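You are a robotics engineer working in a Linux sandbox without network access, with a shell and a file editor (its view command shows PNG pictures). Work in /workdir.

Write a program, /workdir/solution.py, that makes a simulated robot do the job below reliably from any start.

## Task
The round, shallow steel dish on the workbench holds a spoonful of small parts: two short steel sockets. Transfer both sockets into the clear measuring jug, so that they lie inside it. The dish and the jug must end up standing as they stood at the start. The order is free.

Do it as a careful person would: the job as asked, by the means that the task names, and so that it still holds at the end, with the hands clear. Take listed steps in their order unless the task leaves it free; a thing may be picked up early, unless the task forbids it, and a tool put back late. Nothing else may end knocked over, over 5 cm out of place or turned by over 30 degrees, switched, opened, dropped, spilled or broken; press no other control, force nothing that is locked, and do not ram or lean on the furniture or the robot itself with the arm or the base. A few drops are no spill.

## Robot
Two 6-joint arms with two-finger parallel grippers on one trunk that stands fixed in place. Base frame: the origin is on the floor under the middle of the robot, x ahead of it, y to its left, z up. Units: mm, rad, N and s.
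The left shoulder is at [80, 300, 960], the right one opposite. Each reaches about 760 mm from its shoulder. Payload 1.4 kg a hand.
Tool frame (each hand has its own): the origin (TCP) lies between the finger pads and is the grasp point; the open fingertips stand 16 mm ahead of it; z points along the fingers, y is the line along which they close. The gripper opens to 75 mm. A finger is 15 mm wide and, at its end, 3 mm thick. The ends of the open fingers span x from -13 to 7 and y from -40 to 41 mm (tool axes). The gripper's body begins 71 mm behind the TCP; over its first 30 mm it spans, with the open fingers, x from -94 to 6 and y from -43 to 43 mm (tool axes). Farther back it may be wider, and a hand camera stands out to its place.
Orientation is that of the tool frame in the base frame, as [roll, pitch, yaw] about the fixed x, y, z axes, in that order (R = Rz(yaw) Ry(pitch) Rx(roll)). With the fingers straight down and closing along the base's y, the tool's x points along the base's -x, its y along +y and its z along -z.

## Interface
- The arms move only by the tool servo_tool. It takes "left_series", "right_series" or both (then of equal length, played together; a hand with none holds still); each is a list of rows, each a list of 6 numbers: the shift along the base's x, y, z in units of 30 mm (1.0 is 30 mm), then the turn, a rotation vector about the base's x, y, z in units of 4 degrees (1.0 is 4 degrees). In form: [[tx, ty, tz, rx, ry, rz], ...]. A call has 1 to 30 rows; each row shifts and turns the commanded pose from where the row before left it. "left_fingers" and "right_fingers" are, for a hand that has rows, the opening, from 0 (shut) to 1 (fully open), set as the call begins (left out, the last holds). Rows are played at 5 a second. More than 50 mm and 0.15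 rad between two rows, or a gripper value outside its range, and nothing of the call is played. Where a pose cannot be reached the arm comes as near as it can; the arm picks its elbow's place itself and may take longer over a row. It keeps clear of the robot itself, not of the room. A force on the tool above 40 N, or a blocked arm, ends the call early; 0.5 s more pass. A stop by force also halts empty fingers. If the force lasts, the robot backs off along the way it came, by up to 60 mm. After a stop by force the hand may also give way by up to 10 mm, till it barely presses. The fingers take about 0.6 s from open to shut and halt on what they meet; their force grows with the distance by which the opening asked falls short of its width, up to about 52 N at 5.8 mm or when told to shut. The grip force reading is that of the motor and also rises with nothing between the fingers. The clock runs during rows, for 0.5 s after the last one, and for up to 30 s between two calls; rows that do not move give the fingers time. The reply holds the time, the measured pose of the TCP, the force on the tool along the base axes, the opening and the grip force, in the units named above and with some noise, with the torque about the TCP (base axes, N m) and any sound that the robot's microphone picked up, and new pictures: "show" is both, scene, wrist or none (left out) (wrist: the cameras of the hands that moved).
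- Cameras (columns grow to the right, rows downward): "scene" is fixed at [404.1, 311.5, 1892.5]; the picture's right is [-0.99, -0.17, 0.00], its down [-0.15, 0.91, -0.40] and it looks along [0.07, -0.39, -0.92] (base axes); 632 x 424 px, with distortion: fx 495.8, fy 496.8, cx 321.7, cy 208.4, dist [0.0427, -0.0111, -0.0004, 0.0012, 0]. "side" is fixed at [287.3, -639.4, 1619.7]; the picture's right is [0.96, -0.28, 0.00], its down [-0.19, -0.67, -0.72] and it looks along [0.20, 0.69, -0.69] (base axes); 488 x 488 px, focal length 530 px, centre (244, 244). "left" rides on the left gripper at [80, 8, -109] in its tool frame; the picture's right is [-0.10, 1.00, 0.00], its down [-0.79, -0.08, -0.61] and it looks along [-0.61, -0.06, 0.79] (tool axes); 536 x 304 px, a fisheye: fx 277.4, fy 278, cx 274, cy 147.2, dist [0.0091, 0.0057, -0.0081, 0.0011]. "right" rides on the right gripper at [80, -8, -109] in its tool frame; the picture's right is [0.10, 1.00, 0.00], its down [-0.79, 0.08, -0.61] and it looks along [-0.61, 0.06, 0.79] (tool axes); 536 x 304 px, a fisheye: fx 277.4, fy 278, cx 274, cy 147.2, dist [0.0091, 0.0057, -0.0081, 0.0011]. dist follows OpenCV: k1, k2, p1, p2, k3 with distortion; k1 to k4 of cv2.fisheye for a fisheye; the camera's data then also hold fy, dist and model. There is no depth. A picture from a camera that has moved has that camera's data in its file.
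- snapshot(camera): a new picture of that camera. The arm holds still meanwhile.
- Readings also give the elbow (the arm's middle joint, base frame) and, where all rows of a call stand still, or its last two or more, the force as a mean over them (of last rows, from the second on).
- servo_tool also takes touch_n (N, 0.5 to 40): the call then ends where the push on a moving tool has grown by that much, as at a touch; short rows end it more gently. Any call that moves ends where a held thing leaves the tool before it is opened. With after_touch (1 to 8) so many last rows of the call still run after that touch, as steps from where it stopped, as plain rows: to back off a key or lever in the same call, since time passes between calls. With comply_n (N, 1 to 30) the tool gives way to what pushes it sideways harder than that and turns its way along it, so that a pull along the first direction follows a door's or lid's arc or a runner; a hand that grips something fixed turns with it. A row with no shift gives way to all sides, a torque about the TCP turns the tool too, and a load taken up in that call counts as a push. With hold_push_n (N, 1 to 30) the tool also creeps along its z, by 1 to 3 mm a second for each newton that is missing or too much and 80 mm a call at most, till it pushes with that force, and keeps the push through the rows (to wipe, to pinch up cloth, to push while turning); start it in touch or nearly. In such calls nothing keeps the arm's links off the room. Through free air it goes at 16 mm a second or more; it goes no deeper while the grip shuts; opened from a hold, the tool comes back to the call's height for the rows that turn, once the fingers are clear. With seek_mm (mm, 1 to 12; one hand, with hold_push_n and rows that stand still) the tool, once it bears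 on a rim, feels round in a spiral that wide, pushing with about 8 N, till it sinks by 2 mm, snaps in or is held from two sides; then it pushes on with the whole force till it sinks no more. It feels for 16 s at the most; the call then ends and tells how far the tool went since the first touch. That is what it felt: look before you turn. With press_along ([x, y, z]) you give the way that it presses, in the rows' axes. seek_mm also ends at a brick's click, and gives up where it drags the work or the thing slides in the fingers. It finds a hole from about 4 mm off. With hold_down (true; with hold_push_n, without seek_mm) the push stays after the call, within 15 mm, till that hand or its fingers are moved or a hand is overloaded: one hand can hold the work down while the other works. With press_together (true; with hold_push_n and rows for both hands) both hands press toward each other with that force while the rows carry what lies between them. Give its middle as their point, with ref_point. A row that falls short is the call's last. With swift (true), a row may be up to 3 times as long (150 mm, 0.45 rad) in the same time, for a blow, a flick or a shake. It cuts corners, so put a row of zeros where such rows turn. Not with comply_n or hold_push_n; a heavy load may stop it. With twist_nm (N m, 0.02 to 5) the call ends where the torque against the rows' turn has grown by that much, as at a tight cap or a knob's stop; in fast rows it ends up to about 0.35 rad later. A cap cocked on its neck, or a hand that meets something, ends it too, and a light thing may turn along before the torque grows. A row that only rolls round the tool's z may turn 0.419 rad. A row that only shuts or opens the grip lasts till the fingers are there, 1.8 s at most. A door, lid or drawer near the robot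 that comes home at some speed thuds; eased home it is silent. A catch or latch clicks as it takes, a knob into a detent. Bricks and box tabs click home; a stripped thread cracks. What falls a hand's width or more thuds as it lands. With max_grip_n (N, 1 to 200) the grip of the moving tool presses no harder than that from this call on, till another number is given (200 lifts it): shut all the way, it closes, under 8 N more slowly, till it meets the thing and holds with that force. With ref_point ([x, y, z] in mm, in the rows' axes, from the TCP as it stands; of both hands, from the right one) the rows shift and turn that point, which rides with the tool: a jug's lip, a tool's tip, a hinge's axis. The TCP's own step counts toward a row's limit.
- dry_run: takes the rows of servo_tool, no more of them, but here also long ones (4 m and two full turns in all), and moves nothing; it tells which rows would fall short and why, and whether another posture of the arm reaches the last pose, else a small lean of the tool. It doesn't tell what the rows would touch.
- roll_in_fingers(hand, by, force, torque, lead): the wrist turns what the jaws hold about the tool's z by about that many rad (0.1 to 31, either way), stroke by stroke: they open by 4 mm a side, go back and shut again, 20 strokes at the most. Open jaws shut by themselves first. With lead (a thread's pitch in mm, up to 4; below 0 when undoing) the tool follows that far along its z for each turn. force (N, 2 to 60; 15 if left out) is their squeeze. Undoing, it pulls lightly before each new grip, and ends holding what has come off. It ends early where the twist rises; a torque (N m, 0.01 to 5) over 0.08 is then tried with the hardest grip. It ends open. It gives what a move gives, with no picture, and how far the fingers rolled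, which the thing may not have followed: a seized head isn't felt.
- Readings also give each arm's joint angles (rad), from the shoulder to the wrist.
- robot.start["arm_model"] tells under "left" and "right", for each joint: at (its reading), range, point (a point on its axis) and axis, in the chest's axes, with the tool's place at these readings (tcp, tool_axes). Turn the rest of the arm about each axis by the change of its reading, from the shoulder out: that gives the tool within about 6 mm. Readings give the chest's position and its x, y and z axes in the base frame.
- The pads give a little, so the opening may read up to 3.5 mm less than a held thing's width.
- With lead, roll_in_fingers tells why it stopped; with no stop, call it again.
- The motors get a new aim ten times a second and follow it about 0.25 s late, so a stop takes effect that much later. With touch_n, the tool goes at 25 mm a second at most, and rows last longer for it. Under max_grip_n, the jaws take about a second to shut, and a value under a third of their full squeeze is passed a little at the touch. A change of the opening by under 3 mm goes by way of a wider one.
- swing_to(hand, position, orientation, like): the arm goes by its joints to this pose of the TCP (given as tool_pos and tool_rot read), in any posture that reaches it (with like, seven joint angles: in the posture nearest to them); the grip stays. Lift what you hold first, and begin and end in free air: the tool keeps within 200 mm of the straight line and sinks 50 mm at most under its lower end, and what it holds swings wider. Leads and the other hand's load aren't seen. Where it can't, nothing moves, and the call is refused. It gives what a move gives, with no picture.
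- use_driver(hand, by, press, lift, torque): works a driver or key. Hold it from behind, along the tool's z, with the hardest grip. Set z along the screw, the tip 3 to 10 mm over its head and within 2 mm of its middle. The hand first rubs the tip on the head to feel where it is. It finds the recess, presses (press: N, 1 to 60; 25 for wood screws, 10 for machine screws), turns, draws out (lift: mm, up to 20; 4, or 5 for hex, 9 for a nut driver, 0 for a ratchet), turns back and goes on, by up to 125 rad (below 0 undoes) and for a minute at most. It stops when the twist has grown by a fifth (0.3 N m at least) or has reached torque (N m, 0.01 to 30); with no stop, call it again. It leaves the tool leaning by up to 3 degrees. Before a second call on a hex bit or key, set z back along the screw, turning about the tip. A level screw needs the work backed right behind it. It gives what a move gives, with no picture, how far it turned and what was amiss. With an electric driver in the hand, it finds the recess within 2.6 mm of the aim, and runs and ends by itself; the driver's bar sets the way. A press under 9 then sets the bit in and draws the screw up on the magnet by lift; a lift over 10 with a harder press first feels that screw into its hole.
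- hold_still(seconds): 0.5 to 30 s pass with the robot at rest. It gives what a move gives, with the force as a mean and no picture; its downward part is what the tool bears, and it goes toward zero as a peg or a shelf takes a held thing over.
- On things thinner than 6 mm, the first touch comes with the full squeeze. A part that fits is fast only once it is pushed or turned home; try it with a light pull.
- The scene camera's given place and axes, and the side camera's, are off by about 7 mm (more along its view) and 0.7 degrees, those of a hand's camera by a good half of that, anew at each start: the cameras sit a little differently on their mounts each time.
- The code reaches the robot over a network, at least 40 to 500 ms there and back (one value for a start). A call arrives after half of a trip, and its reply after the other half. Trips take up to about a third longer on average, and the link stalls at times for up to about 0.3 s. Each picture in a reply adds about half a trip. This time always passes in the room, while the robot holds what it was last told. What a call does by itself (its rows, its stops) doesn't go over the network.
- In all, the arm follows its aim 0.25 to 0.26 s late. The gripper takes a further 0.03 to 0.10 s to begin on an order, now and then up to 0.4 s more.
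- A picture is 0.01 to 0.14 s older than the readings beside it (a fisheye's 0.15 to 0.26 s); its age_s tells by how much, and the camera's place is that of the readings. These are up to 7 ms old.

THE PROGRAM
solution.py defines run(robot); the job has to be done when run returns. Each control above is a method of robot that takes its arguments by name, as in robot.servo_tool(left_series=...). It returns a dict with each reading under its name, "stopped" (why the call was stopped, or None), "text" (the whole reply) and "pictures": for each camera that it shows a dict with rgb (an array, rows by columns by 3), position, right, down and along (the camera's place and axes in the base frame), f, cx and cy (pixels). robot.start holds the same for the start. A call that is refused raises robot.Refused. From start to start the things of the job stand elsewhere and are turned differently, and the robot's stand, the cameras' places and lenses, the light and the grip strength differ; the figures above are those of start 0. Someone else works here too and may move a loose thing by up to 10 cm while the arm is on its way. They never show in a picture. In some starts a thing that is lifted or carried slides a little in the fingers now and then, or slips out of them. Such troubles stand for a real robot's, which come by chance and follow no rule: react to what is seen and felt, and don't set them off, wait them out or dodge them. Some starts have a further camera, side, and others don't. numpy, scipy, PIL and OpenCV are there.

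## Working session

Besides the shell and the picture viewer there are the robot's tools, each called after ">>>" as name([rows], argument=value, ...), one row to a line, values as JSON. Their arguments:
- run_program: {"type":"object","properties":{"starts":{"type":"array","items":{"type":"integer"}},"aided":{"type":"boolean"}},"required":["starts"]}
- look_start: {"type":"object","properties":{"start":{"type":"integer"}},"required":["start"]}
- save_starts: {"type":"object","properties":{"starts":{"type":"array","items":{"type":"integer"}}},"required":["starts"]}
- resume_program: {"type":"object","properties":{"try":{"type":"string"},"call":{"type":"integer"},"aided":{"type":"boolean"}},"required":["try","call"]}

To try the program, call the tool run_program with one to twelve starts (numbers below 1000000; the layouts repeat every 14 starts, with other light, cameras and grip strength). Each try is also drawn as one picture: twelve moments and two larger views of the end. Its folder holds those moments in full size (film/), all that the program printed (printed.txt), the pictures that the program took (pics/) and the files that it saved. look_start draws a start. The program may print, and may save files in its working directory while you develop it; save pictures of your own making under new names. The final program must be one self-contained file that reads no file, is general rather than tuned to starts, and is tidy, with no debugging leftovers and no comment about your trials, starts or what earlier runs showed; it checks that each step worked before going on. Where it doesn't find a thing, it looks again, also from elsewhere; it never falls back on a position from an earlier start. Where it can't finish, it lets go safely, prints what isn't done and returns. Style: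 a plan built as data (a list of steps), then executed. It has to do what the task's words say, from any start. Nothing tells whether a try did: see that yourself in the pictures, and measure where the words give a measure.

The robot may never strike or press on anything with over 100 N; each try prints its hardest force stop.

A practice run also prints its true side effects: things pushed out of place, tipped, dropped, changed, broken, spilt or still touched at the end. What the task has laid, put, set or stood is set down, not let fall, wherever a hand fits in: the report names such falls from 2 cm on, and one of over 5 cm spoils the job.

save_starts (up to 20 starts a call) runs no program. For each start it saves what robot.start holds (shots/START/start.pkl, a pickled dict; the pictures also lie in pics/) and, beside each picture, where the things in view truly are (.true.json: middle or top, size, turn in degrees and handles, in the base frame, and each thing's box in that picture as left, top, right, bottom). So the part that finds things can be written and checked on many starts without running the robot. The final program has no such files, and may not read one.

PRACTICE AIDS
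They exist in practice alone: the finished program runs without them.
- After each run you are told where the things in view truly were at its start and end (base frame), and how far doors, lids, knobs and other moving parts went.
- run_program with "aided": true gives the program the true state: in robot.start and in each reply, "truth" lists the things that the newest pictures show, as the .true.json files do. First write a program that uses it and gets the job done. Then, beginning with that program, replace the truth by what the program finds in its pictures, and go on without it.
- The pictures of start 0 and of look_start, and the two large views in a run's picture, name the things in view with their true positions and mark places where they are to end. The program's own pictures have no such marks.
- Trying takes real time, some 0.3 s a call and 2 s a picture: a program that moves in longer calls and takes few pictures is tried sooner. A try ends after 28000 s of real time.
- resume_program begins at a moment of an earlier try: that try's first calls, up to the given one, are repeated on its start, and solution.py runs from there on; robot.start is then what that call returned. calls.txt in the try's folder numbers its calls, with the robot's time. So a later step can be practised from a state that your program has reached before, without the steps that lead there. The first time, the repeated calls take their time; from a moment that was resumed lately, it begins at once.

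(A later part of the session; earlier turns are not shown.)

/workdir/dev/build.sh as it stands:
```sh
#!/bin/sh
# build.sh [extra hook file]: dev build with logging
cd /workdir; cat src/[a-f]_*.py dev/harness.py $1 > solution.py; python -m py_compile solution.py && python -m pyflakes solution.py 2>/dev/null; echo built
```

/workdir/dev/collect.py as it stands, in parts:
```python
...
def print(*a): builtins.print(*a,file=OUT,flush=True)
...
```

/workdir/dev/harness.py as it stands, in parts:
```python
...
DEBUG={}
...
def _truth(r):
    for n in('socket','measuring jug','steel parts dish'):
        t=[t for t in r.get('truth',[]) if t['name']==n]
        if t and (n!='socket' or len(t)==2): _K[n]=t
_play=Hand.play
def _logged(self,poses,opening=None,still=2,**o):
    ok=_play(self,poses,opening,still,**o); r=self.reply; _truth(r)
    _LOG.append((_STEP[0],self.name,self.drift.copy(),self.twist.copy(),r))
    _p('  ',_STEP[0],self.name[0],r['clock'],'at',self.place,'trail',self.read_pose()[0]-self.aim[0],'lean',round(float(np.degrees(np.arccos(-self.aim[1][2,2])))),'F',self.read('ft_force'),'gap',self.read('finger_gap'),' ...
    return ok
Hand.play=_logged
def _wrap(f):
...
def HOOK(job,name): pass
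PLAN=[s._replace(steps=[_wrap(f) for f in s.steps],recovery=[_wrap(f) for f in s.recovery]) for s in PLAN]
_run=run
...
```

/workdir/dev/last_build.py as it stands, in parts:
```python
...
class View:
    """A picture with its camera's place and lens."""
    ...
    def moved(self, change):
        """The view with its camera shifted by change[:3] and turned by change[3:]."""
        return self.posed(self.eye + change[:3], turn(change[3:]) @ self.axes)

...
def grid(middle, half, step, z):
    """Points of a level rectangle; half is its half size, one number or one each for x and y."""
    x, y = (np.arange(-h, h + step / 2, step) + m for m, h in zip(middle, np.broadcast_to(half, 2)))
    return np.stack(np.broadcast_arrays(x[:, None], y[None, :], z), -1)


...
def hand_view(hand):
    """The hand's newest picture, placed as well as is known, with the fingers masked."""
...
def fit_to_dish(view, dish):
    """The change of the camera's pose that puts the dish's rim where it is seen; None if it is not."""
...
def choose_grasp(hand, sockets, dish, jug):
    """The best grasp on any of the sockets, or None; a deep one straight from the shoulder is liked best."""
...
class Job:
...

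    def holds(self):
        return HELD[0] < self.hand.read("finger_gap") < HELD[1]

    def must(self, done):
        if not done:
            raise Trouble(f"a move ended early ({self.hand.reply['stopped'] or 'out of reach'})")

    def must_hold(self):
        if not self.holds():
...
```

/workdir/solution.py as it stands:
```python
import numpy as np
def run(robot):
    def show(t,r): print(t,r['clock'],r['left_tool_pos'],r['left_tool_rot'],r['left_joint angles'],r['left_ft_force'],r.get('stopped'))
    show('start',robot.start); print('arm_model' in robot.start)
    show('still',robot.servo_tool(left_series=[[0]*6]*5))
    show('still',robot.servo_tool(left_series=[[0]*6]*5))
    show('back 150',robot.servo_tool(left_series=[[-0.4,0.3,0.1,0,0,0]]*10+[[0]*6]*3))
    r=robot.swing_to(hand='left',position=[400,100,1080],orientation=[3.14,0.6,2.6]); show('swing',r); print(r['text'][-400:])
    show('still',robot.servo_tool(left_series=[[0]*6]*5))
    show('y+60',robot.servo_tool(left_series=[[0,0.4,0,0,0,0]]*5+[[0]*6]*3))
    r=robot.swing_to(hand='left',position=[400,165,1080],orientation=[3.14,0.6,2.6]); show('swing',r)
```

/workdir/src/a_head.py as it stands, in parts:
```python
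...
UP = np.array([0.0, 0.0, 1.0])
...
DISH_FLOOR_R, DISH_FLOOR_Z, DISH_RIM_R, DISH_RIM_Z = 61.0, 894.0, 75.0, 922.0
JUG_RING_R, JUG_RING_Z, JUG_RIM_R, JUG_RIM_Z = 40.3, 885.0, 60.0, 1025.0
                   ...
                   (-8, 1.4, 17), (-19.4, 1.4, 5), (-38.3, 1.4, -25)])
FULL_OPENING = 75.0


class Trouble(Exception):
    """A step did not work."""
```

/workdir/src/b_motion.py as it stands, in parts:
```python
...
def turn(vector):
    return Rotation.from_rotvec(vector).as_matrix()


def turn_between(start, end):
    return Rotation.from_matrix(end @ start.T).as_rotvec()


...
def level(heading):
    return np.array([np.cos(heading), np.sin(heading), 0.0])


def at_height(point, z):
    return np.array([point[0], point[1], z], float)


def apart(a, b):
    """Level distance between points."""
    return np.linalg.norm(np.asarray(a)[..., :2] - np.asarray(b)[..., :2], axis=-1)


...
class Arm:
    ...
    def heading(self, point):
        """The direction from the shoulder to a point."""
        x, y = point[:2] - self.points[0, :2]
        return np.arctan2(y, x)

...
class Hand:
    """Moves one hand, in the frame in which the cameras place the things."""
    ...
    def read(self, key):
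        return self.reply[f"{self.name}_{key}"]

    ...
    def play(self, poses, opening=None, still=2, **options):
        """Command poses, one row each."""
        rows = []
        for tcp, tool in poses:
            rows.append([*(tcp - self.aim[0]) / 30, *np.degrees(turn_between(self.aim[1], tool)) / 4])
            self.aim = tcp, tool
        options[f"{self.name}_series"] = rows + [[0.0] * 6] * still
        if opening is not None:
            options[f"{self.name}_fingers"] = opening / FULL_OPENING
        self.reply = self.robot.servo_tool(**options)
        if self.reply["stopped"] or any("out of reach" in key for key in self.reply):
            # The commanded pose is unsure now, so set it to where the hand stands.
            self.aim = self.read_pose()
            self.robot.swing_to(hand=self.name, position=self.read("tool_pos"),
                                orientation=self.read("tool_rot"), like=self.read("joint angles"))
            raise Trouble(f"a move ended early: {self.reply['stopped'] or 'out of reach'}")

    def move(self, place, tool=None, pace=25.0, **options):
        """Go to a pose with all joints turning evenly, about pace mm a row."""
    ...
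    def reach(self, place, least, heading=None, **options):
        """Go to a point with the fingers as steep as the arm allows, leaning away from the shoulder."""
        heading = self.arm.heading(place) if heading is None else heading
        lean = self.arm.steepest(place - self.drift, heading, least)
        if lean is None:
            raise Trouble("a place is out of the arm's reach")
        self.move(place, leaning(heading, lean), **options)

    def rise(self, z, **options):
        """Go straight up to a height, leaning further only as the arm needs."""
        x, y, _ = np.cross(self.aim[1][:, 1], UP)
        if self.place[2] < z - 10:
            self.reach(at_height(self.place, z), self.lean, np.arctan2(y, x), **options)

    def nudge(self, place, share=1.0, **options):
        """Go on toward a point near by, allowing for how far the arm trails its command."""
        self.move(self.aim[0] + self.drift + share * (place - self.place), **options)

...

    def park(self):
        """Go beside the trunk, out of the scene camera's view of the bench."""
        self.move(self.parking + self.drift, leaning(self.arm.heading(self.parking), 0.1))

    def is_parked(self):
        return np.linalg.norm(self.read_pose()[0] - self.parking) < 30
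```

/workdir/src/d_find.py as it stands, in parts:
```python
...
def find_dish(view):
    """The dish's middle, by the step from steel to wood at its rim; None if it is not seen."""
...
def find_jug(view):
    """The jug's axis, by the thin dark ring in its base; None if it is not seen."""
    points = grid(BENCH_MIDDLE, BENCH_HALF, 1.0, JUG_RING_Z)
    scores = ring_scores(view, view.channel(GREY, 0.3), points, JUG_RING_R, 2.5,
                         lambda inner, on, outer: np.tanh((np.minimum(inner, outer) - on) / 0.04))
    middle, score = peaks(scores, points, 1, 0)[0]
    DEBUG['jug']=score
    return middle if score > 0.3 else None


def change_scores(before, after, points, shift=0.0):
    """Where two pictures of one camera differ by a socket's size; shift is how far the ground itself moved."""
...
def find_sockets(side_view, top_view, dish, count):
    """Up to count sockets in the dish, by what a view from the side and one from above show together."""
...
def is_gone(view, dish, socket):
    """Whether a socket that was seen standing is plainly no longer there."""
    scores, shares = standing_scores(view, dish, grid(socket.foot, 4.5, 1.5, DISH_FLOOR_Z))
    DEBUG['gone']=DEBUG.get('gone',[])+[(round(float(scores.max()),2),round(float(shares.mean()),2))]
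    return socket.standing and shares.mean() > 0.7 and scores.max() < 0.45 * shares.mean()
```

```bash
cd /workdir && python - <<'E'
p='src/b_motion.py'; s=open(p).read()
s=s.replace('''        rows = []
        for tcp, tool in poses:
            rows.append([*(tcp - self.aim[0]) / 30, *np.degrees(turn_between(self.aim[1], tool)) / 4])
            self.aim = tcp, tool
''','''        poses = [self.aim] + poses
        rows = [[*(end[0] - start[0]) / 30, *np.degrees(turn_between(start[1], end[1])) / 4]
                for start, end in zip(poses, poses[1:])]
''')
s=s.replace('''        self.reply = self.robot.servo_tool(**options)
''','''        self.reply, self.aim = self.robot.servo_tool(**options), poses[-1]
''')
s=s.replace('''    def park(self):''','''    def holds(self):
        return HELD[0] < self.read("finger_gap") < HELD[1] and self.read("finger_force") > 10

    def inner(self, point, z):
        """A place on the way from the shoulder to a point, short of the bench."""
        return at_height(self.arm.points[0] + INNER_RADIUS * level(self.arm.heading(point)), z)

    def park(self):''')
open(p,'w').write(s)
p='src/a_head.py'; s=open(p).read()
s=s.replace('''FULL_OPENING = 75.0
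''','''FULL_OPENING = 75.0
HELD = (16.0, 30.0)   # the finger gap on a socket
INNER_RADIUS = 330.0  # this near its shoulder, a hand is clear of the bench
''')
open(p,'w').write(s)
E
cat > src/f_job.py <<'E'
# ---------------------------------------------------------------- the job

SOCKETS = 2
CARRY_Z = 1080.0  # a held socket passes well over the jug's rim


class Job:
    """What is known so far, and the steps that use it."""

    def __init__(self, robot):
        self.robot = robot
        self.hands = [Hand(robot, name) for name in ("right", "left")]
        self.hand = self.hands[0]
        self.first_view = self.view = None
        self.first_dish = self.dish = self.jug = None
        self.sockets, self.grasp = [], None
        self.in_jug = 0
        self.under_way = False  # a socket has been gripped since the last survey

    # -- helpers

    def must_hold(self):
        if not self.hand.holds():
            raise Trouble("no socket is between the fingers")

    def sight_dish(self, most):
        """The hand's newest view, after correcting the hand's pose by the dish's rim; None without the rim."""
        hand = self.hand
        view = hand_view(hand)
        change = fit_to_dish(view, self.dish)
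        if change is None:
            return None
        shift = change[:3] + (turn(change[3:]) - np.eye(3)) @ (hand.place - view.eye)
        DEBUG['shift']=DEBUG.get('shift',[])+[np.linalg.norm(shift)]
        if np.linalg.norm(shift) > most:
            raise Trouble("the dish is no longer where it was seen")
        hand.drift, hand.twist = hand.drift + shift, turn(change[3:]) @ hand.twist
        return view.moved(change)

    def follow_jug(self):
        """Look for the jug in the newest scene picture; tell whether it stands somewhere else now."""
        jug = find_jug(View(self.hand.reply["pictures"]["scene"]))
        if jug is None or apart(jug, self.jug) < 10:
            return False
        self.jug = jug
        return True

    def over_jug(self, z):
        """Where the TCP holds a socket over the jug's mouth."""
        return at_height(self.jug - 20 * level(self.hand.arm.heading(self.jug)), z)

    # -- steps

    def clear_hands(self):
        for hand in self.hands:
            hand.move(hand.place + [-20, 0, 70])
            hand.park()

    def survey(self):
        """Find the dish and the jug, and count a socket that has newly come to lie in the jug."""
        view = View(self.robot.snapshot(camera="scene")["pictures"]["scene"])
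        dish, jug = find_dish(view), find_jug(view)
        if dish is None or jug is None:
            raise Trouble(f"the {'dish' if dish is None else 'jug'} is not seen")
        if self.view is None:
            self.first_view, self.first_dish = view, dish
            self.hand = min(self.hands, key=lambda hand: apart(hand.arm.points[0], dish))
        if self.under_way:
            points = grid(jug, 70, 1.5, JUG_RING_Z + 12)
            change = change_scores(self.view, view, points, jug - self.jug)
            DEBUG['change']=change[apart(points, jug) < 45].max()
            self.in_jug += int(change[apart(points, jug) < 45].max() > 0.35)
        self.view, self.dish, self.jug, self.under_way = view, dish, jug, False

    def look_into_dish(self):
        hand = self.hand
        place = at_height(self.dish - 70 * level(hand.arm.heading(self.dish)), 985)
        hand.reach(hand.inner(place, 1020), 0.35, opening=FULL_OPENING)
        hand.reach(place, 0.42, show="wrist")
        view = self.sight_dish(50)
        if view is None:
            raise Trouble("the hand camera does not see the dish")
        self.sockets = find_sockets(view, self.view, self.dish, SOCKETS - self.in_jug)
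        if not self.sockets:
            raise Trouble("no socket is seen")
        self.grasp = choose_grasp(hand, self.sockets, self.dish, self.jug)
        if self.grasp is None:
            raise Trouble("the socket is out of the hand's reach")

    def close_in(self):
        """Come down by stages, each time correcting the hand's pose and checking that nothing has moved."""
        hand, grasp = self.hand, self.grasp
        ahead = np.cross(grasp.tool[:, 1], UP)
        for back, up in ((35, 60), (13, 37)):
            hand.move(grasp.place - back * ahead + up * UP, grasp.tool, pace=12, opening=grasp.opening, show="wrist")
            view = self.sight_dish(22) or hand_view(hand)
            if any(is_gone(view, self.dish, socket) for socket in self.sockets):
                raise Trouble("a socket is no longer where it was seen")

    def grip(self):
        hand, place = self.hand, self.grasp.place
        hand.nudge(place, pace=6)
        if 3 < np.linalg.norm(hand.place - place) < 13:
            hand.nudge(place, 0.6, pace=3)
        if hand.place[2] > place[2] + 7:
            raise Trouble("the fingers came down on something")
        hand.grip(0)
        self.must_hold()
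        self.under_way = True

    def lift(self):
        """Raise the socket clear of the dish, then to carrying height, no farther out than the jug stands."""
        hand, shoulder = self.hand, self.hand.arm.points[0]
        hand.rise(DISH_RIM_Z + 50 if hand.place[2] < DISH_RIM_Z + 40 else CARRY_Z, pace=10)
        self.must_hold()
        radius = min(apart(point, shoulder) for point in (self.dish, self.over_jug(0)))
        place = at_height(shoulder + radius * level(hand.arm.heading(self.dish)), CARRY_Z)
        hand.reach(place, 0.6, pace=18, show="scene")
        self.must_hold()
        if hand.place[2] < CARRY_Z - 20:
            raise Trouble("the hand has not risen to carrying height")

    def carry(self):
        self.follow_jug()
        for _ in range(3):
            self.hand.reach(self.over_jug(CARRY_Z), 0.7, pace=18, show="scene")
            self.must_hold()
            if not self.follow_jug():
                return
        raise Trouble("the jug does not stay in one place")

    def release(self):
        """Lower the socket into the jug's mouth, as far as the leaning fingers stay over its rim, and let go."""
        hand = self.hand
        over_rim = max(25 + 6 / np.sin(hand.lean) - 34 / np.tan(hand.lean), 8)
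        hand.move(self.over_jug(JUG_RIM_Z + over_rim), pace=8)
        self.must_hold()
        if apart(hand.place, self.over_jug(0)) > 12:
            raise Trouble("the hand is not over the jug's mouth")
        hand.grip(38)

    def withdraw(self):
        """Let go where the hand is, rise clear of everything, and park."""
        hand = self.hand
        if hand.is_parked():
            return
        if hand.read("finger_force") > 10:
            hand.grip(self.grasp.opening)
        hand.rise(CARRY_Z if hand.place[2] > 1000 else 1000, pace=12)
        hand.reach(hand.inner(hand.place, max(hand.place[2], 1020)), 0.35)
        hand.park()

    def confirm(self):
        before = self.in_jug
        self.survey()
        if self.in_jug == before:
            raise Trouble("the socket is not seen in the jug")

    def put_back(self):
        """Set a socket that is still held down where it was taken from."""
        if self.hand.holds():
            self.lift()
            self.hand.reach(self.grasp.place + 50 * UP, 0.5, pace=12)
            self.hand.move(self.grasp.place, self.grasp.tool, pace=6)


Stage = namedtuple("Stage", "aim steps is_done")

FETCH = [Job.look_into_dish, Job.close_in, Job.grip]
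DELIVER = [Job.lift, Job.carry, Job.release, Job.withdraw, Job.confirm]
RECOVER = [Job.withdraw, Job.survey]
GIVE_UP = [Job.put_back, Job.withdraw]
MOST_TROUBLES = 12

PLAN = [
    Stage("find the dish and the jug", [Job.clear_hands, Job.survey], lambda job: job.view is not None),
    Stage("pick up the first socket", FETCH, lambda job: job.in_jug + job.hand.holds() >= 1),
    Stage("put the first socket into the jug", DELIVER, lambda job: job.in_jug >= 1),
    Stage("pick up the second socket", FETCH, lambda job: job.in_jug + job.hand.holds() >= 2),
    Stage("put the second socket into the jug", DELIVER, lambda job: job.in_jug >= 2),
]


def attempt(job, steps):
    """Run steps until one fails; tell whether all worked."""
    for step in steps:
        try:
            step(job)
        except (Trouble, job.robot.Refused) as trouble:
            print(f"{step.__name__}: {trouble}")
            return False
    return True


def stages_left(job):
    return [stage for stage in PLAN if not stage.is_done(job)]


def run(robot):
    """Always work on the first stage that is not done; after a trouble with empty fingers, look anew first."""
    job, troubles, worked = Job(robot), 0, True
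    while stages_left(job) and troubles < MOST_TROUBLES:
        worked = attempt(job, stages_left(job)[0].steps if worked or job.hand.holds() else RECOVER)
        troubles += not worked
    if stages_left(job):
        attempt(job, GIVE_UP)
        print("Not done: " + "; ".join(stage.aim for stage in stages_left(job)) + ".")
    else:
        print("Both sockets lie in the jug.")
E
python - <<'E'
p='/workdir/dev/harness.py'; s=open(p).read()
s=s.replace('''    ok=_play(self,poses,opening,still,**o); r=self.reply; _truth(r)
''','''    err=None
    try: _play(self,poses,opening,still,**o)
    except Trouble as e: err=e
    ok=err is None; r=self.reply; _truth(r)
''').replace('''    return ok
Hand.play''','''    if err: raise err
Hand.play''').replace("'F',self.read('ft_force')","'q4',self.read('joint angles')[3],'F',self.read('ft_force')")
s=s.replace('''PLAN=[s._replace(steps=[_wrap(f) for f in s.steps],recovery=[_wrap(f) for f in s.recovery]) for s in PLAN]''','''PLAN=[s._replace(steps=[_wrap(f) for f in s.steps]) for s in PLAN]
RECOVER=[_wrap(f) for f in RECOVER]; GIVE_UP=[_wrap(f) for f in GIVE_UP]''')
open(p,'w').write(s)
p='/workdir/src/d_find.py'; s=open(p).read()
s=s.replace("return middle if score > 0.3 else None","return middle if score > 0.45 else None")
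open(p,'w').write(s)
E
sh dev/build.sh
```

```text
built
```

>>> run_program(starts=[32,33,34,35,36,37,38,39,40,41,42,44], aided=true)

```text
start 32: the program ran to its end; ended at 111 s after 44 calls; force stops 0; side effects: none; picture: runs/014_start32/film.png
truly, at the start (base frame, mm): socket middle [589.0, 95.0, 908.0], turned -180.0 degrees; measuring jug middle [612.0, -165.0, 952.0], turned 178.0 degrees; socket middle [589.0, 145.0, 908.0], turned -180.0 degrees; steel parts dish middle [599.0, 120.0, 901.0], turned 180.0 degrees; vernier caliper middle [695.0, 450.0, 882.0], turned -90.0 degrees; caliper slide middle [705.0, 516.0, 884.0], slid to 20.0 (shut 0.0, open 150.0); sanding block middle [805.0, -150.0, 895.0], turned -100.0 degrees
truly, at the end (base frame, mm): socket middle [658.0, -170.0, 895.0], turned 86.0 degrees; measuring jug middle [612.0, -164.0, 952.0], turned 179.0 degrees; socket middle [599.0, -153.0, 894.0], turned -97.0 degrees; caliper slide middle [705.0, 516.0, 884.0], slid to 20.0 (shut 0.0, open 150.0)
truly, parts that move: caliper slide slides from 0 (shut) to 150 (open) mm: 20 at the start, 20 to 20 on the way, 20 at the end; parts scale tare button slides from 0 (shut) to 2 (open) mm: -0 at the start, -0 to -0 on the way, -0 at the end; middle workbench drawer slides from 0 (shut) to 565 (open) mm: 0 at the start, 0 to 0 on the way, 0 at the end; left workbench drawer slides from 0 (shut) to 565 (open) mm: 0 at the start, 0 to 0 on the way, 0 at the end
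close_in: a socket is no longer where it was seen
Both sockets lie in the jug.

start 33: the program ran to its end; ended at 86 s after 37 calls; force stops 0; side effects: none; picture: runs/014_start33/film.png
truly, at the start (base frame, mm): socket middle [610.0, 242.0, 908.0], turned -180.0 degrees; measuring jug middle [565.0, 75.0, 952.0], turned -39.0 degrees; socket middle [610.0, 292.0, 908.0], turned -180.0 degrees; steel parts dish middle [620.0, 267.0, 901.0], turned 180.0 degrees; vernier caliper middle [645.0, 550.0, 882.0], turned -90.0 degrees; caliper slide middle [655.0, 616.0, 884.0], slid to 20.0 (shut 0.0, open 150.0)
truly, at the end (base frame, mm): socket middle [575.0, 63.0, 895.0], turned -122.0 degrees; measuring jug middle [565.0, 75.0, 952.0], turned -39.0 degrees; socket middle [549.0, 84.0, 898.0], turned 157.0 degrees; steel parts dish middle [620.0, 267.0, 901.0], turned 180.0 degrees; vernier caliper middle [645.0, 550.0, 882.0], turned -90.0 degrees; caliper slide middle [655.0, 616.0, 884.0], slid to 20.0 (shut 0.0, open 150.0)
truly, parts that move: caliper slide slides from 0 (shut) to 150 (open) mm: 20 at the start, 20 to 20 on the way, 20 at the end; parts scale tare button slides from 0 (shut) to 2 (open) mm: -0 at the start, -0 to -0 on the way, -0 at the end; middle workbench drawer slides from 0 (shut) to 565 (open) mm: 0 at the start, 0 to 0 on the way, 0 at the end; left workbench drawer slides from 0 (shut) to 565 (open) mm: 0 at the start, 0 to 0 on the way, 0 at the end
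Both sockets lie in the jug.

start 34: the program ran to its end; ended at 108 s after 45 calls; force stops 0; side effects: none; picture: runs/014_start34/film.png
truly, at the start (base frame, mm): socket middle [618.0, 95.0, 908.0], turned -180.0 degrees; measuring jug middle [667.0, -123.0, 952.0], turned -87.0 degrees; socket middle [618.0, 145.0, 908.0], turned -180.0 degrees; steel parts dish middle [628.0, 120.0, 901.0], turned 180.0 degrees; vernier caliper middle [695.0, 450.0, 882.0], turned -90.0 degrees; caliper slide middle [705.0, 516.0, 884.0], slid to 20.0 (shut 0.0, open 150.0)
truly, at the end (base frame, mm): socket middle [643.0, -90.0, 895.0], turned -153.0 degrees; measuring jug middle [666.0, -122.0, 952.0], turned -87.0 degrees; socket middle [696.0, -108.0, 894.0], turned 3.0 degrees
truly, parts that move: caliper slide slides from 0 (shut) to 150 (open) mm: 20 at the start, 20 to 20 on the way, 20 at the end; parts scale tare button slides from 0 (shut) to 2 (open) mm: -0 at the start, -0 to -0 on the way, -0 at the end; middle workbench drawer slides from 0 (shut) to 565 (open) mm: 0 at the start, 0 to 0 on the way, 0 at the end; left workbench drawer slides from 0 (shut) to 565 (open) mm: 0 at the start, 0 to 0 on the way, 0 at the end
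close_in: a socket is no longer where it was seen
Both sockets lie in the jug.

start 35: the program ran to its end; ended at 95 s after 37 calls; force stops 0; side effects: none; picture: runs/014_start35/film.png
truly, at the start (base frame, mm): socket middle [610.0, 204.0, 908.0], turned -180.0 degrees; measuring jug middle [568.0, -111.0, 952.0], turned 152.0 degrees; socket middle [610.0, 254.0, 908.0], turned -180.0 degrees; steel parts dish middle [620.0, 229.0, 901.0], turned 180.0 degrees; vernier caliper middle [645.0, 500.0, 882.0], turned -90.0 degrees; caliper slide middle [655.0, 566.0, 884.0], slid to 20.0 (shut 0.0, open 150.0); parts scale tare button middle [840.0, 315.0, 899.0], slid to -0.0 (shut 0.0, open 2.0); middle workbench drawer middle [745.0, -50.0, 755.0], slid to 0.0 (shut 0.0, open 565.0)
truly, at the end (base frame, mm): socket middle [556.0, -101.0, 895.0], turned 54.0 degrees; measuring jug middle [568.0, -111.0, 952.0], turned 152.0 degrees; socket middle [597.0, -92.0, 894.0], turned 145.0 degrees; vernier caliper middle [645.0, 500.0, 882.0], turned -90.0 degrees; caliper slide middle [655.0, 566.0, 884.0], slid to 20.0 (shut 0.0, open 150.0); steel parts dish middle [620.0, 229.0, 901.0], turned -180.0 degrees
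truly, parts that move: caliper slide slides from 0 (shut) to 150 (open) mm: 20 at the start, 20 to 20 on the way, 20 at the end; parts scale tare button slides from 0 (shut) to 2 (open) mm: -0 at the start, -0 to -0 on the way, -0 at the end; middle workbench drawer slides from 0 (shut) to 565 (open) mm: 0 at the start, 0 to 0 on the way, 0 at the end; left workbench drawer slides from 0 (shut) to 565 (open) mm: 0 at the start, 0 to 0 on the way, 0 at the end
Both sockets lie in the jug.

start 36: the program ran to its end; ended at 87 s after 37 calls; force stops 0; side effects: none; picture: runs/014_start36/film.png
truly, at the start (base frame, mm): socket middle [610.0, 219.0, 908.0], turned -180.0 degrees; measuring jug middle [588.0, -89.0, 952.0], turned 41.0 degrees; socket middle [610.0, 269.0, 908.0], turned -180.0 degrees; steel parts dish middle [620.0, 244.0, 901.0], turned 180.0 degrees; vernier caliper middle [645.0, 500.0, 882.0], turned -90.0 degrees; caliper slide middle [655.0, 566.0, 884.0], slid to 20.0 (shut 0.0, open 150.0); parts scale tare button middle [840.0, 315.0, 899.0], slid to -0.0 (shut 0.0, open 2.0); middle workbench drawer middle [745.0, -50.0, 755.0], slid to 0.0 (shut 0.0, open 565.0)
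truly, at the end (base frame, mm): socket middle [551.0, -90.0, 895.0], turned 81.0 degrees; measuring jug middle [588.0, -89.0, 952.0], turned 41.0 degrees; socket middle [604.0, -90.0, 894.0], turned 136.0 degrees; vernier caliper middle [645.0, 500.0, 882.0], turned -90.0 degrees; caliper slide middle [655.0, 566.0, 884.0], slid to 20.0 (shut 0.0, open 150.0); steel parts dish middle [620.0, 244.0, 901.0], turned -180.0 degrees
truly, parts that move: caliper slide slides from 0 (shut) to 150 (open) mm: 20 at the start, 20 to 20 on the way, 20 at the end; parts scale tare button slides from 0 (shut) to 2 (open) mm: -0 at the start, -0 to -0 on the way, -0 at the end; middle workbench drawer slides from 0 (shut) to 565 (open) mm: 0 at the start, 0 to 0 on the way, 0 at the end; left workbench drawer slides from 0 (shut) to 565 (open) mm: 0 at the start, 0 to 0 on the way, 0 at the end
Both sockets lie in the jug.

start 37: the program ran to its end; ended at 97 s after 36 calls; force stops 0; side effects: none; picture: runs/014_start37/film.png
truly, at the start (base frame, mm): socket middle [610.0, 192.0, 908.0], turned -180.0 degrees; measuring jug middle [612.0, -13.0, 952.0], turned 20.0 degrees; socket middle [610.0, 242.0, 908.0], turned -180.0 degrees; steel parts dish middle [620.0, 217.0, 901.0], turned 180.0 degrees; vernier caliper middle [645.0, 500.0, 882.0], turned -90.0 degrees; caliper slide middle [655.0, 566.0, 884.0], slid to 20.0 (shut 0.0, open 150.0); parts scale tare button middle [840.0, 315.0, 899.0], slid to -0.0 (shut 0.0, open 2.0); middle workbench drawer middle [745.0, -50.0, 755.0], slid to 0.0 (shut 0.0, open 565.0); left workbench drawer middle [745.0, 555.0, 755.0], slid to 0.0 (shut 0.0, open 565.0)
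truly, at the end (base frame, mm): socket middle [607.0, 12.0, 895.0], turned 135.0 degrees; measuring jug middle [607.0, -11.0, 952.0], turned 12.0 degrees; socket middle [571.0, -7.0, 894.0], turned 110.0 degrees; vernier caliper middle [645.0, 500.0, 882.0], turned -90.0 degrees; caliper slide middle [655.0, 566.0, 884.0], slid to 20.0 (shut 0.0, open 150.0); steel parts dish middle [620.0, 217.0, 901.0], turned 180.0 degrees
truly, parts that move: caliper slide slides from 0 (shut) to 150 (open) mm: 20 at the start, 20 to 20 on the way, 20 at the end; parts scale tare button slides from 0 (shut) to 2 (open) mm: -0 at the start, -0 to -0 on the way, -0 at the end; middle workbench drawer slides from 0 (shut) to 565 (open) mm: 0 at the start, 0 to 0 on the way, 0 at the end; left workbench drawer slides from 0 (shut) to 565 (open) mm: 0 at the start, 0 to 0 on the way, 0 at the end
Both sockets lie in the jug.

start 38: the program ran to its end; ended at 110 s after 44 calls; force stops 0; side effects: none; picture: runs/014_start38/film.png
truly, at the start (base frame, mm): socket middle [640.0, 95.0, 908.0], turned -180.0 degrees; measuring jug middle [616.0, -163.0, 952.0], turned 102.0 degrees; socket middle [640.0, 145.0, 908.0], turned -180.0 degrees; vernier caliper middle [645.0, 450.0, 882.0], turned -90.0 degrees; steel parts dish middle [650.0, 120.0, 901.0], turned 180.0 degrees; caliper slide middle [655.0, 516.0, 884.0], slid to 20.0 (shut 0.0, open 150.0); middle workbench drawer middle [745.0, -100.0, 755.0], slid to 0.0 (shut 0.0, open 565.0); left workbench drawer middle [745.0, 505.0, 755.0], slid to 0.0 (shut 0.0, open 565.0); parts scale tare button middle [840.0, 265.0, 899.0], slid to -0.0 (shut 0.0, open 2.0)
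truly, at the end (base frame, mm): socket middle [626.0, -174.0, 898.0], turned 137.0 degrees; measuring jug middle [616.0, -162.0, 952.0], turned 102.0 degrees; socket middle [597.0, -170.0, 894.0], turned -19.0 degrees; caliper slide middle [655.0, 516.0, 884.0], slid to 20.0 (shut 0.0, open 150.0); vernier caliper middle [645.0, 450.0, 882.0], turned -90.0 degrees
truly, parts that move: caliper slide slides from 0 (shut) to 150 (open) mm: 20 at the start, 20 to 20 on the way, 20 at the end; middle workbench drawer slides from 0 (shut) to 565 (open) mm: 0 at the start, 0 to 0 on the way, 0 at the end; left workbench drawer slides from 0 (shut) to 565 (open) mm: 0 at the start, 0 to 0 on the way, 0 at the end; parts scale tare button slides from 0 (shut) to 2 (open) mm: -0 at the start, -0 to -0 on the way, -0 at the end
close_in: a socket is no longer where it was seen
Both sockets lie in the jug.

start 39: the program ran to its end; ended at 113 s after 44 calls; force stops 0; side effects: none; picture: runs/014_start39/film.png
truly, at the start (base frame, mm): socket middle [610.0, 186.0, 908.0], turned -180.0 degrees; measuring jug middle [565.0, -49.0, 952.0], turned 18.0 degrees; socket middle [610.0, 236.0, 908.0], turned -180.0 degrees; steel parts dish middle [620.0, 211.0, 901.0], turned 180.0 degrees; vernier caliper middle [645.0, 500.0, 882.0], turned -90.0 degrees; caliper slide middle [655.0, 566.0, 884.0], slid to 20.0 (shut 0.0, open 150.0); parts scale tare button middle [840.0, 315.0, 899.0], slid to -0.0 (shut 0.0, open 2.0); middle workbench drawer middle [745.0, -50.0, 755.0], slid to 0.0 (shut 0.0, open 565.0)
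truly, at the end (base frame, mm): socket middle [552.0, -46.0, 898.0], turned 149.0 degrees; measuring jug middle [564.0, -49.0, 952.0], turned 17.0 degrees; socket middle [575.0, -68.0, 894.0], turned -133.0 degrees; vernier caliper middle [645.0, 500.0, 882.0], turned -90.0 degrees; caliper slide middle [655.0, 566.0, 884.0], slid to 20.0 (shut 0.0, open 150.0); steel parts dish middle [620.0, 211.0, 901.0], turned 180.0 degrees
truly, parts that move: caliper slide slides from 0 (shut) to 150 (open) mm: 20 at the start, 20 to 20 on the way, 20 at the end; parts scale tare button slides from 0 (shut) to 2 (open) mm: -0 at the start, -0 to -0 on the way, -0 at the end; middle workbench drawer slides from 0 (shut) to 565 (open) mm: 0 at the start, 0 to 0 on the way, 0 at the end; left workbench drawer slides from 0 (shut) to 565 (open) mm: 0 at the start, 0 to 0 on the way, 0 at the end
close_in: a socket is no longer where it was seen
Both sockets lie in the jug.

start 40: the program ran to its end; ended at 91 s after 37 calls; force stops 0; side effects: none; picture: runs/014_start40/film.png
truly, at the start (base frame, mm): socket middle [610.0, 190.0, 908.0], turned -180.0 degrees; measuring jug middle [575.0, -148.0, 952.0], turned -96.0 degrees; socket middle [610.0, 240.0, 908.0], turned -180.0 degrees; steel parts dish middle [620.0, 215.0, 901.0], turned 180.0 degrees; vernier caliper middle [645.0, 600.0, 882.0], turned -90.0 degrees; batch card middle [826.0, 220.0, 881.0], turned -85.0 degrees; middle workbench drawer middle [745.0, 50.0, 755.0], slid to 0.0 (shut 0.0, open 565.0); caliper slide middle [655.0, 666.0, 884.0], slid to 20.0 (shut 0.0, open 150.0); right workbench drawer middle [745.0, -555.0, 755.0], slid to 0.0 (shut 0.0, open 565.0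)
truly, at the end (base frame, mm): socket middle [569.0, -156.0, 895.0], turned 163.0 degrees; measuring jug middle [573.0, -146.0, 952.0], turned -98.0 degrees; socket middle [590.0, -107.0, 894.0], turned -175.0 degrees; steel parts dish middle [620.0, 215.0, 901.0], turned 180.0 degrees; vernier caliper middle [645.0, 600.0, 882.0], turned -90.0 degrees
truly, parts that move: middle workbench drawer slides from 0 (shut) to 565 (open) mm: 0 at the start, 0 to 0 on the way, 0 at the end; caliper slide slides from 0 (shut) to 150 (open) mm: 20 at the start, 20 to 20 on the way, 20 at the end; right workbench drawer slides from 0 (shut) to 565 (open) mm: 0 at the start, 0 to 0 on the way, 0 at the end; parts scale tare button slides from 0 (shut) to 2 (open) mm: -0 at the start, -0 to -0 on the way, -0 at the end
Both sockets lie in the jug.

start 41: the program ran to its end; ended at 242 s after 89 calls; force stops 0; side effects: none; picture: runs/014_start41/film.png
truly, at the start (base frame, mm): socket middle [671.0, 145.0, 908.0], turned -180.0 degrees; measuring jug middle [683.0, -118.0, 952.0], turned -95.0 degrees; socket middle [671.0, 195.0, 908.0], turned -180.0 degrees; steel parts dish middle [681.0, 170.0, 901.0], turned 180.0 degrees; vernier caliper middle [645.0, 500.0, 882.0], turned -90.0 degrees; caliper slide middle [655.0, 566.0, 884.0], slid to 20.0 (shut 0.0, open 150.0); parts scale tare button middle [840.0, 315.0, 899.0], slid to -0.0 (shut 0.0, open 2.0); middle workbench drawer middle [745.0, -50.0, 755.0], slid to 0.0 (shut 0.0, open 565.0)
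truly, at the end (base frame, mm): socket middle [678.0, -96.0, 895.0], turned 70.0 degrees; measuring jug middle [682.0, -117.0, 952.0], turned -94.0 degrees; socket middle [696.0, 178.0, 908.0], turned 178.0 degrees; vernier caliper middle [645.0, 500.0, 882.0], turned -90.0 degrees; caliper slide middle [655.0, 566.0, 884.0], slid to 20.0 (shut 0.0, open 150.0)
truly, parts that move: caliper slide slides from 0 (shut) to 150 (open) mm: 20 at the start, 20 to 20 on the way, 20 at the end; parts scale tare button slides from 0 (shut) to 2 (open) mm: -0 at the start, -0 to -0 on the way, -0 at the end; middle workbench drawer slides from 0 (shut) to 565 (open) mm: 0 at the start, 0 to 0 on the way, 0 at the end; left workbench drawer slides from 0 (shut) to 565 (open) mm: 0 at the start, 0 to 0 on the way, 0 at the end
look_into_dish: the socket is out of the hand's reach
look_into_dish: the socket is out of the hand's reach
look_into_dish: the socket is out of the hand's reach
look_into_dish: the socket is out of the hand's reach
look_into_dish: the socket is out of the hand's reach
look_into_dish: the socket is out of the hand's reach
look_into_dish: the socket is out of the hand's reach
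look_into_dish: the socket is out of the hand's reach
look_into_dish: the socket is out of the hand's reach
look_into_dish: the socket is out of the hand's reach
look_into_dish: the socket is out of the hand's reach
look_into_dish: the socket is out of the hand's reach
Not done: pick up the second socket; put the second socket into the jug.

start 42: the program ran to its end; ended at 118 s after 44 calls; force stops 0; side effects: none; picture: runs/014_start42/film.png
truly, at the start (base frame, mm): socket middle [550.0, 195.0, 908.0], turned -180.0 degrees; measuring jug middle [582.0, -155.0, 952.0], turned -44.0 degrees; socket middle [550.0, 245.0, 908.0], turned -180.0 degrees; steel parts dish middle [560.0, 220.0, 901.0], turned 180.0 degrees; vernier caliper middle [645.0, 550.0, 882.0], turned -90.0 degrees; caliper slide middle [655.0, 616.0, 884.0], slid to 20.0 (shut 0.0, open 150.0); oiling brush middle [826.0, -310.0, 888.0], turned -175.0 degrees; sanding block middle [766.0, -50.0, 895.0], turned -100.0 degrees; parts scale tare button middle [840.0, 365.0, 899.0], slid to -0.0 (shut 0.0, open 2.0); batch card middle [826.0, 170.0, 881.0], turned -85.0 degrees
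truly, at the end (base frame, mm): socket middle [594.0, -161.0, 895.0], turned -33.0 degrees; measuring jug middle [582.0, -155.0, 952.0], turned -44.0 degrees; socket middle [548.0, -130.0, 894.0], turned 42.0 degrees; steel parts dish middle [560.0, 220.0, 901.0], turned 180.0 degrees; vernier caliper middle [645.0, 550.0, 882.0], turned -90.0 degrees; caliper slide middle [655.0, 616.0, 884.0], slid to 20.0 (shut 0.0, open 150.0)
truly, parts that move: caliper slide slides from 0 (shut) to 150 (open) mm: 20 at the start, 20 to 20 on the way, 20 at the end; parts scale tare button slides from 0 (shut) to 2 (open) mm: -0 at the start, -0 to -0 on the way, -0 at the end; middle workbench drawer slides from 0 (shut) to 565 (open) mm: 0 at the start, 0 to 0 on the way, 0 at the end; left workbench drawer slides from 0 (shut) to 565 (open) mm: 0 at the start, 0 to 0 on the way, 0 at the end
close_in: a socket is no longer where it was seen
Both sockets lie in the jug.

start 44: the program ran to its end; ended at 93 s after 37 calls; force stops 0; side effects: none; picture: runs/014_start44/film.png
truly, at the start (base frame, mm): socket middle [610.0, 39.0, 908.0], turned -180.0 degrees; measuring jug middle [563.0, -251.0, 952.0], turned -5.0 degrees; socket middle [610.0, 89.0, 908.0], turned -180.0 degrees; vernier caliper middle [645.0, 450.0, 882.0], turned -90.0 degrees; steel parts dish middle [620.0, 64.0, 901.0], turned 180.0 degrees; caliper slide middle [655.0, 516.0, 884.0], slid to 20.0 (shut 0.0, open 150.0); left workbench drawer middle [745.0, 505.0, 755.0], slid to 0.0 (shut 0.0, open 565.0); parts scale tare button middle [840.0, 265.0, 899.0], slid to -0.0 (shut 0.0, open 2.0)
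truly, at the end (base frame, mm): socket middle [575.0, -261.0, 895.0], turned -32.0 degrees; measuring jug middle [562.0, -250.0, 952.0], turned -5.0 degrees; socket middle [548.0, -237.0, 894.0], turned -145.0 degrees; caliper slide middle [655.0, 516.0, 884.0], slid to 20.0 (shut 0.0, open 150.0); vernier caliper middle [645.0, 450.0, 882.0], turned -90.0 degrees
truly, parts that move: caliper slide slides from 0 (shut) to 150 (open) mm: 20 at the start, 20 to 20 on the way, 20 at the end; left workbench drawer slides from 0 (shut) to 565 (open) mm: 0 at the start, 0 to 0 on the way, 0 at the end; parts scale tare button slides from 0 (shut) to 2 (open) mm: -0 at the start, -0 to -0 on the way, -0 at the end; middle workbench drawer slides from 0 (shut) to 565 (open) mm: 0 at the start, 0 to 0 on the way, 0 at the end
Both sockets lie in the jug.
```

```bash
cd /workdir && sed -n 7,30p runs/014_start41/trace.txt | cut -c1-210; echo; grep -E "^   (carry|release|withdraw|lift)" runs/014_start37/trace.txt | cut -c1-200; grep -h -o "q4 [0-9.]*" runs/014_*/trace.txt | sort | head -3; grep -h -o "'shift': \[[^]]*\]" runs/014_*/trace.txt | tr '\n' ' ' | sed "s/'shift': //g"
```

```text
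   look_into_dish l 13.0 at [ 378.7  239.9 1019.4] trail [-5.4  1.4 -0.6] lean 20 q4 1.604 F [-3.0, 1.3, -1.6] gap 75.0   [([671.0, 145.0, 908.0], 0), ([671.0, 195.0, 908.0], 0)]
   look_into_dish l 16.2 at [611.7 194.4 987.3] trail [-1.5 -0.6  2.3] lean 38 q4 0.859 F [0.1, 0.1, 0.6] gap 75.0   [([671.0, 145.0, 908.0], 0), ([671.0, 195.0, 908.0], 0)]
look_into_dish {'score': 0.74, 'share': 0.96, 'shift': [11.75], 'socks': [[[668.5, 207.5, 894.0], 1.72, 0.7, 0.51], [[674.5, 153.5, 894.0], 1.31, 0.78, 0.36]]} drift [-2.6 11.2  2.4]
   grasp [664.8 156.3 914.1] 41.0 6.3 swing -0.0
   close_in l 18.9 at [630.8 165.7 971. ] trail [ 0.   1.3 -3.1] lean 46 q4 1.009 F [6.0, -0.7, 2.1] gap 40.9   [([671.0, 145.0, 908.0], 0), ([696.0, 178.0, 908.0], 0)]
   close_in l 20.8 at [649.3 160.8 953.6] trail [-2.8  1.5  2.5] lean 46 q4 0.927 F [-7.5, 2.6, -1.2] gap 40.9   [([671.0, 145.0, 908.0], 0), ([696.0, 178.0, 908.0], 0)]
close_in {'score': 0.77, 'share': 0.96, 'shift': [2.29, 1.32], 'gone': [[0.18, 0.63], [0.68, 0.83], [0.25, 0.56], [0.64, 0.72]]} drift [-0.  13.   1.5]
   grip l 23.7 at [665.4 156.  915.7] trail [-2.2  1.1  4.1] lean 46 q4 0.906 F [-7.4, 1.6, -0.8] gap 40.9   [([671.0, 145.0, 908.0], 0), ([696.0, 178.0, 908.0], 0)]
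   grip l 25.6 at [665.8 155.8 915.7] trail [-1.8  0.9  4.1] lean 46 q4 0.904 F [-7.6, 2.2, -0.1] gap 22.0   [([668.0, 145.0, 908.0], 1), ([696.0, 178.0, 908.0], 0)]
   lift l 28.1 at [665.  156.3 958.8] trail [ -0.8   0.5 -13.2] lean 50 q4 0.873 F [8.2, -1.3, 0.7] gap 22.0   [([667.0, 145.0, 951.0], 4), ([696.0, 178.0, 908.0], 0)]
   lift l 30.8 at [ 679.9  178.3 1064.1] trail [ -2.1  -3.7 -15.9] lean 64 q4 0.862 F [-0.4, -0.6, -2.9] gap 21.6   [([685.0, 163.0, 1041.0], 25), ([696.0, 178.0, 908.0], 0)]
   carry l 35.6 at [ 672.   -75.3 1080. ] trail [ 1.   2.1 -0. ] lean 88 q4 0.777 F [-7.8, 5.2, -1.8] gap 21.6   [([685.0, -95.0, 1060.0], 50), ([696.0, 178.0, 908.0], 0)]
carry {'jug': 0.89} drift [-0.  13.   1.5]
   release l 37.7 at [ 671.7  -75.4 1052.6] trail [ 0.7  2.  -2.4] lean 88 q4 0.894 F [4.5, -2.4, 0.3] gap 21.6   [([685.0, -95.0, 1033.0], 50), ([696.0, 178.0, 908.0], 0)]
   release l 40.0 at [ 671.8  -74.9 1051. ] trail [ 0.8  2.5 -4. ] lean 88 q4 0.894 F [-2.8, 2.5, -0.1] gap 37.6  thud [([678.0, -96.0, 895.0], 90), ([696.0, 178.0, 908.0], 0)]
   withdraw l 41.6 at [ 672.1  -74.7 1068.3] trail [  0.3   0.2 -11.7] lean 88 q4 0.826 F [-2.4, 1.6, -3.3] gap 37.6   [([678.0, -96.0, 895.0], 90), ([696.0, 178.0, 908.0], 0)]
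   withdraw l 45.9 at [ 346.8  123.9 1065.1] trail [ 5.5 -3.9 -3.2] lean 20 q4 1.306 F [2.8, -1.4, 2.9] gap 37.6   [([678.0, -96.0, 895.0], 90), ([696.0, 178.0, 908.0], 0)]
   withdraw l 50.0 at [273.9 463.1 992. ] trail [-1.1  0.1  0.5] lean 6 q4 1.731 F [3.0, 1.9, 1.7] gap 37.6   [([678.0, -96.0, 895.0], 90), ([696.0, 178.0, 908.0], 0)]
confirm {'dish': [0.88, 0.3], 'jug': 1.0, 'change': 0.78} drift [-0.  13.   1.5]
   dish [682. 183. 922.] jug [688. -88. 885.] in 1
   look_into_dish l 53.9 at [ 381.   240.3 1020.2] trail [-3.2  1.2  0.2] lean 20 q4 1.59 F [-2.7, 0.9, -2.1] gap 74.6   [([678.0, -96.0, 895.0], 90), ([696.0, 178.0, 908.0], 0)]
   look_into_dish l 57.1 at [610.  196.3 986.1] trail [-3.2  0.3  1.1] lean 38 q4 0.845 F [-5.5, 0.6, -1.7] gap 74.6   [([678.0, -96.0, 895.0], 90), ([696.0, 178.0, 908.0], 0)]
TROUBLE look_into_dish the socket is out of the hand's reach
look_into_dish {'score': 0.79, 'share': 0.94, 'shift': [4.51], 'socks': [[[695.5, 192.0, 894.0], 1.84, 0.66, 0.54]]} drift [-2.9  9.6  2.4]

   lift l 31.6 at [618.3 245.2 960.2] trail [  0.2  -0.1 -11.8] lean 36 q4 0.852 F [2.9, -0.6, -2.0] gap 20.0   [([610.0, 192.0, 908.0], 0), ([612.0, 244.0, 950.0], 7)]
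   lift l 34.3 at [ 629.3  222.5 1068.5] trail [ -0.7   2.5 -11.5] lean 52 q4 0.843 F [6.9, 0.0, 2.2] gap 20.0   [([610.0, 192.0, 908.0], 0), ([627.0, 223.0, 1054.0], 22)]
   carry l 38.7 at [ 591.7    0.4 1082.9] trail [0.1 3.5 2.9] lean 60 q4 0.848 F [-5.8, 3.4, -2.4] gap 20.0   [([610.0, 192.0, 908.0], 0), ([594.0, 3.0, 1066.0], 31)]
   release l 41.7 at [ 591.5   -1.1 1025.8] trail [ -0.1   2.  -11.6] lean 60 q4 1.114 F [6.4, -2.7, 2.0] gap 20.0   [([610.0, 192.0, 908.0], 0), ([595.0, 3.0, 1008.0], 29)]
   release l 43.7 at [ 591.6   -1.4 1026.1] trail [ -0.    1.7 -11.3] lean 60 q4 1.114 F [1.5, -0.8, -2.0] gap 37.9  thud [([610.0, 192.0, 908.0], 0), ([573.0, -6.0, 894.0], 90)]
   withdraw l 45.8 at [ 589.6   -0.3 1084.7] trail [-2.   1.1  4.7] lean 60 q4 0.883 F [-6.5, 3.6, -3.7] gap 37.9   [([610.0, 192.0, 908.0], 0), ([573.0, -6.0, 894.0], 90)]
   withdraw l 49.5 at [ 348.4  137.7 1084. ] trail [ 1.3  0.5 -0.7] lean 20 q4 1.204 F [1.8, -0.4, 0.2] gap 37.9   [([610.0, 192.0, 908.0], 0), ([573.0, -6.0, 894.0], 90)]
   withdraw l 53.8 at [280.2 450.3 980. ] trail [ 0.1  0.4 -2.7] lean 6 q4 1.742 F [2.5, 1.3, 2.1] gap 37.9   [([610.0, 192.0, 908.0], 0), ([573.0, -6.0, 894.0], 90)]
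   lift l 74.0 at [615.9 197.3 960.2] trail [  0.3   1.5 -11.8] lean 36 q4 0.803 F [11.8, -2.1, 1.5] gap 21.9   [([612.0, 193.0, 952.0], 6), ([573.0, -6.0, 894.0], 90)]
   lift l 76.8 at [ 630.7  218.4 1068.4] trail [  0.7  -2.6 -11.6] lean 52 q4 0.815 F [-0.8, -0.5, -2.0] gap 21.9   [([629.0, 210.0, 1058.0], 21), ([573.0, -6.0, 894.0], 90)]
   carry l 81.2 at [ 587.3    5.7 1082.6] trail [0.7 4.8 2.6] lean 58 q4 0.81 F [0.6, -0.3, 1.4] gap 21.9   [([590.0, 3.0, 1070.0], 28), ([573.0, -6.0, 894.0], 90)]
   release l 84.2 at [ 588.9    3.3 1024.2] trail [  2.3   2.4 -11.8] lean 58 q4 1.073 F [6.6, -3.1, 1.8] gap 21.9   [([592.0, 1.0, 1011.0], 26), ([573.0, -6.0, 894.0], 90)]
   release l 86.3 at [ 589.3    3.3 1025.1] trail [  2.7   2.4 -10.9] lean 58 q4 1.079 F [6.4, -3.5, 2.1] gap 38.0  thud [([607.0, 12.0, 895.0], 89), ([571.0, -7.0, 894.0], 90)]
   withdraw l 88.4 at [ 588.7    4.8 1082.9] trail [-0.6  1.5  2.9] lean 58 q4 0.817 F [-6.4, 3.3, -4.5] gap 38.0   [([607.0, 12.0, 895.0], 89), ([571.0, -7.0, 894.0], 90)]
   withdraw l 92.1 at [ 348.1  141.6 1080.6] trail [-0.   2.5 -2.3] lean 20 q4 1.229 F [-1.7, 1.2, -3.4] gap 38.0   [([607.0, 12.0, 895.0], 89), ([571.0, -7.0, 894.0], 90)]
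   withdraw l 96.3 at [285.6 455.1 982. ] trail [ 2.6  0.  -0.4] lean 6 q4 1.719 F [3.3, 0.9, 1.0] gap 38.0   [([607.0, 12.0, 895.0], 89), ([571.0, -7.0, 894.0], 90)]
q4 0.75
q4 0.757
q4 0.761
[25.29] [2.49, 1.87] [5.14] [7.16] [8.01] [9.5, 3.08] [18.43] [0.47, 1.41] [1.04] [1.8, 1.48] [12.07] [1.18, 0.94] [1.77] [0.97, 1.14] [2.25] [1.55, 0.63] [8.51] [1.85, 0.94] [3.72] [0.52, 1.53] [15.38] [1.74, 1.09] [0.77] [1.99, 0.72] [8.08] [2.53, 1.02] [3.18] [3.88, 0.8] [4.33] [2.13, 1.31] [1.57] [2.87] [2.99] [2.25, 0.5] [19.86] [3.31, 0.76] [1.49] [2.33] [2.78] [2.32, 0.51] [12.91] [4.3, 0.87] [4.39] [3.48, 0.64] [11.75] [2.29, 1.32] [4.51] [0.81] [1.42] [1.19] [2.37] [2.05] [0.3] [0.91] [0.67] [0.29] [0.94] [0.79] [18.12] [0.78] [1.43] [2.54, 0.99] [3.18] [2.57, 1.03] [25.75] [1.1, 0.45] [5.29] [4.15, 0.73] 
```

```bash
cd /workdir && cat > dev/jt.py <<'E'
import pickle,sys,glob,numpy as np
for d in sys.argv[1:]:
    s,L=pickle.load(open(d+'/log.pkl','rb')); last=None; print(d)
    for e in L:
        if e[1]=='scene': continue
        for t in e[4].get('truth',[]):
            if t['name']=='measuring jug':
                k=(t['centre'],t['yaw'],t['tilt'])
                if k!=last: print('  ',e[0],e[4]['clock'],k); last=k
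E
python dev/jt.py runs/014_start37 runs/014_start40 runs/014_start41 runs/014_start44 runs/014_start39 runs/014_start34
```

```text
runs/014_start37
   clear_hands 1.8 ([612.0, -13.0, 952.0], 20.0, 0)
   release 43.7 ([607.0, -11.0, 952.0], 12.0, 0)
runs/014_start40
   clear_hands 1.6 ([575.0, -148.0, 952.0], -96.0, 0)
   release 39.3 ([574.0, -147.0, 952.0], -96.0, 0)
   release 81.0 ([573.0, -146.0, 952.0], -98.0, 0)
runs/014_start41
   clear_hands 1.7 ([683.0, -118.0, 952.0], -95.0, 0)
   release 40.0 ([682.0, -117.0, 952.0], -94.0, 0)
runs/014_start44
   clear_hands 1.6 ([563.0, -251.0, 952.0], -5.0, 0)
   release 40.0 ([562.0, -250.0, 952.0], -5.0, 0)
runs/014_start39
   clear_hands 1.7 ([565.0, -49.0, 952.0], 18.0, 0)
   release 42.1 ([564.0, -49.0, 952.0], 17.0, 0)
runs/014_start34
   clear_hands 1.6 ([667.0, -123.0, 952.0], -87.0, 0)
   release 58.2 ([666.0, -122.0, 952.0], -87.0, 0)
```

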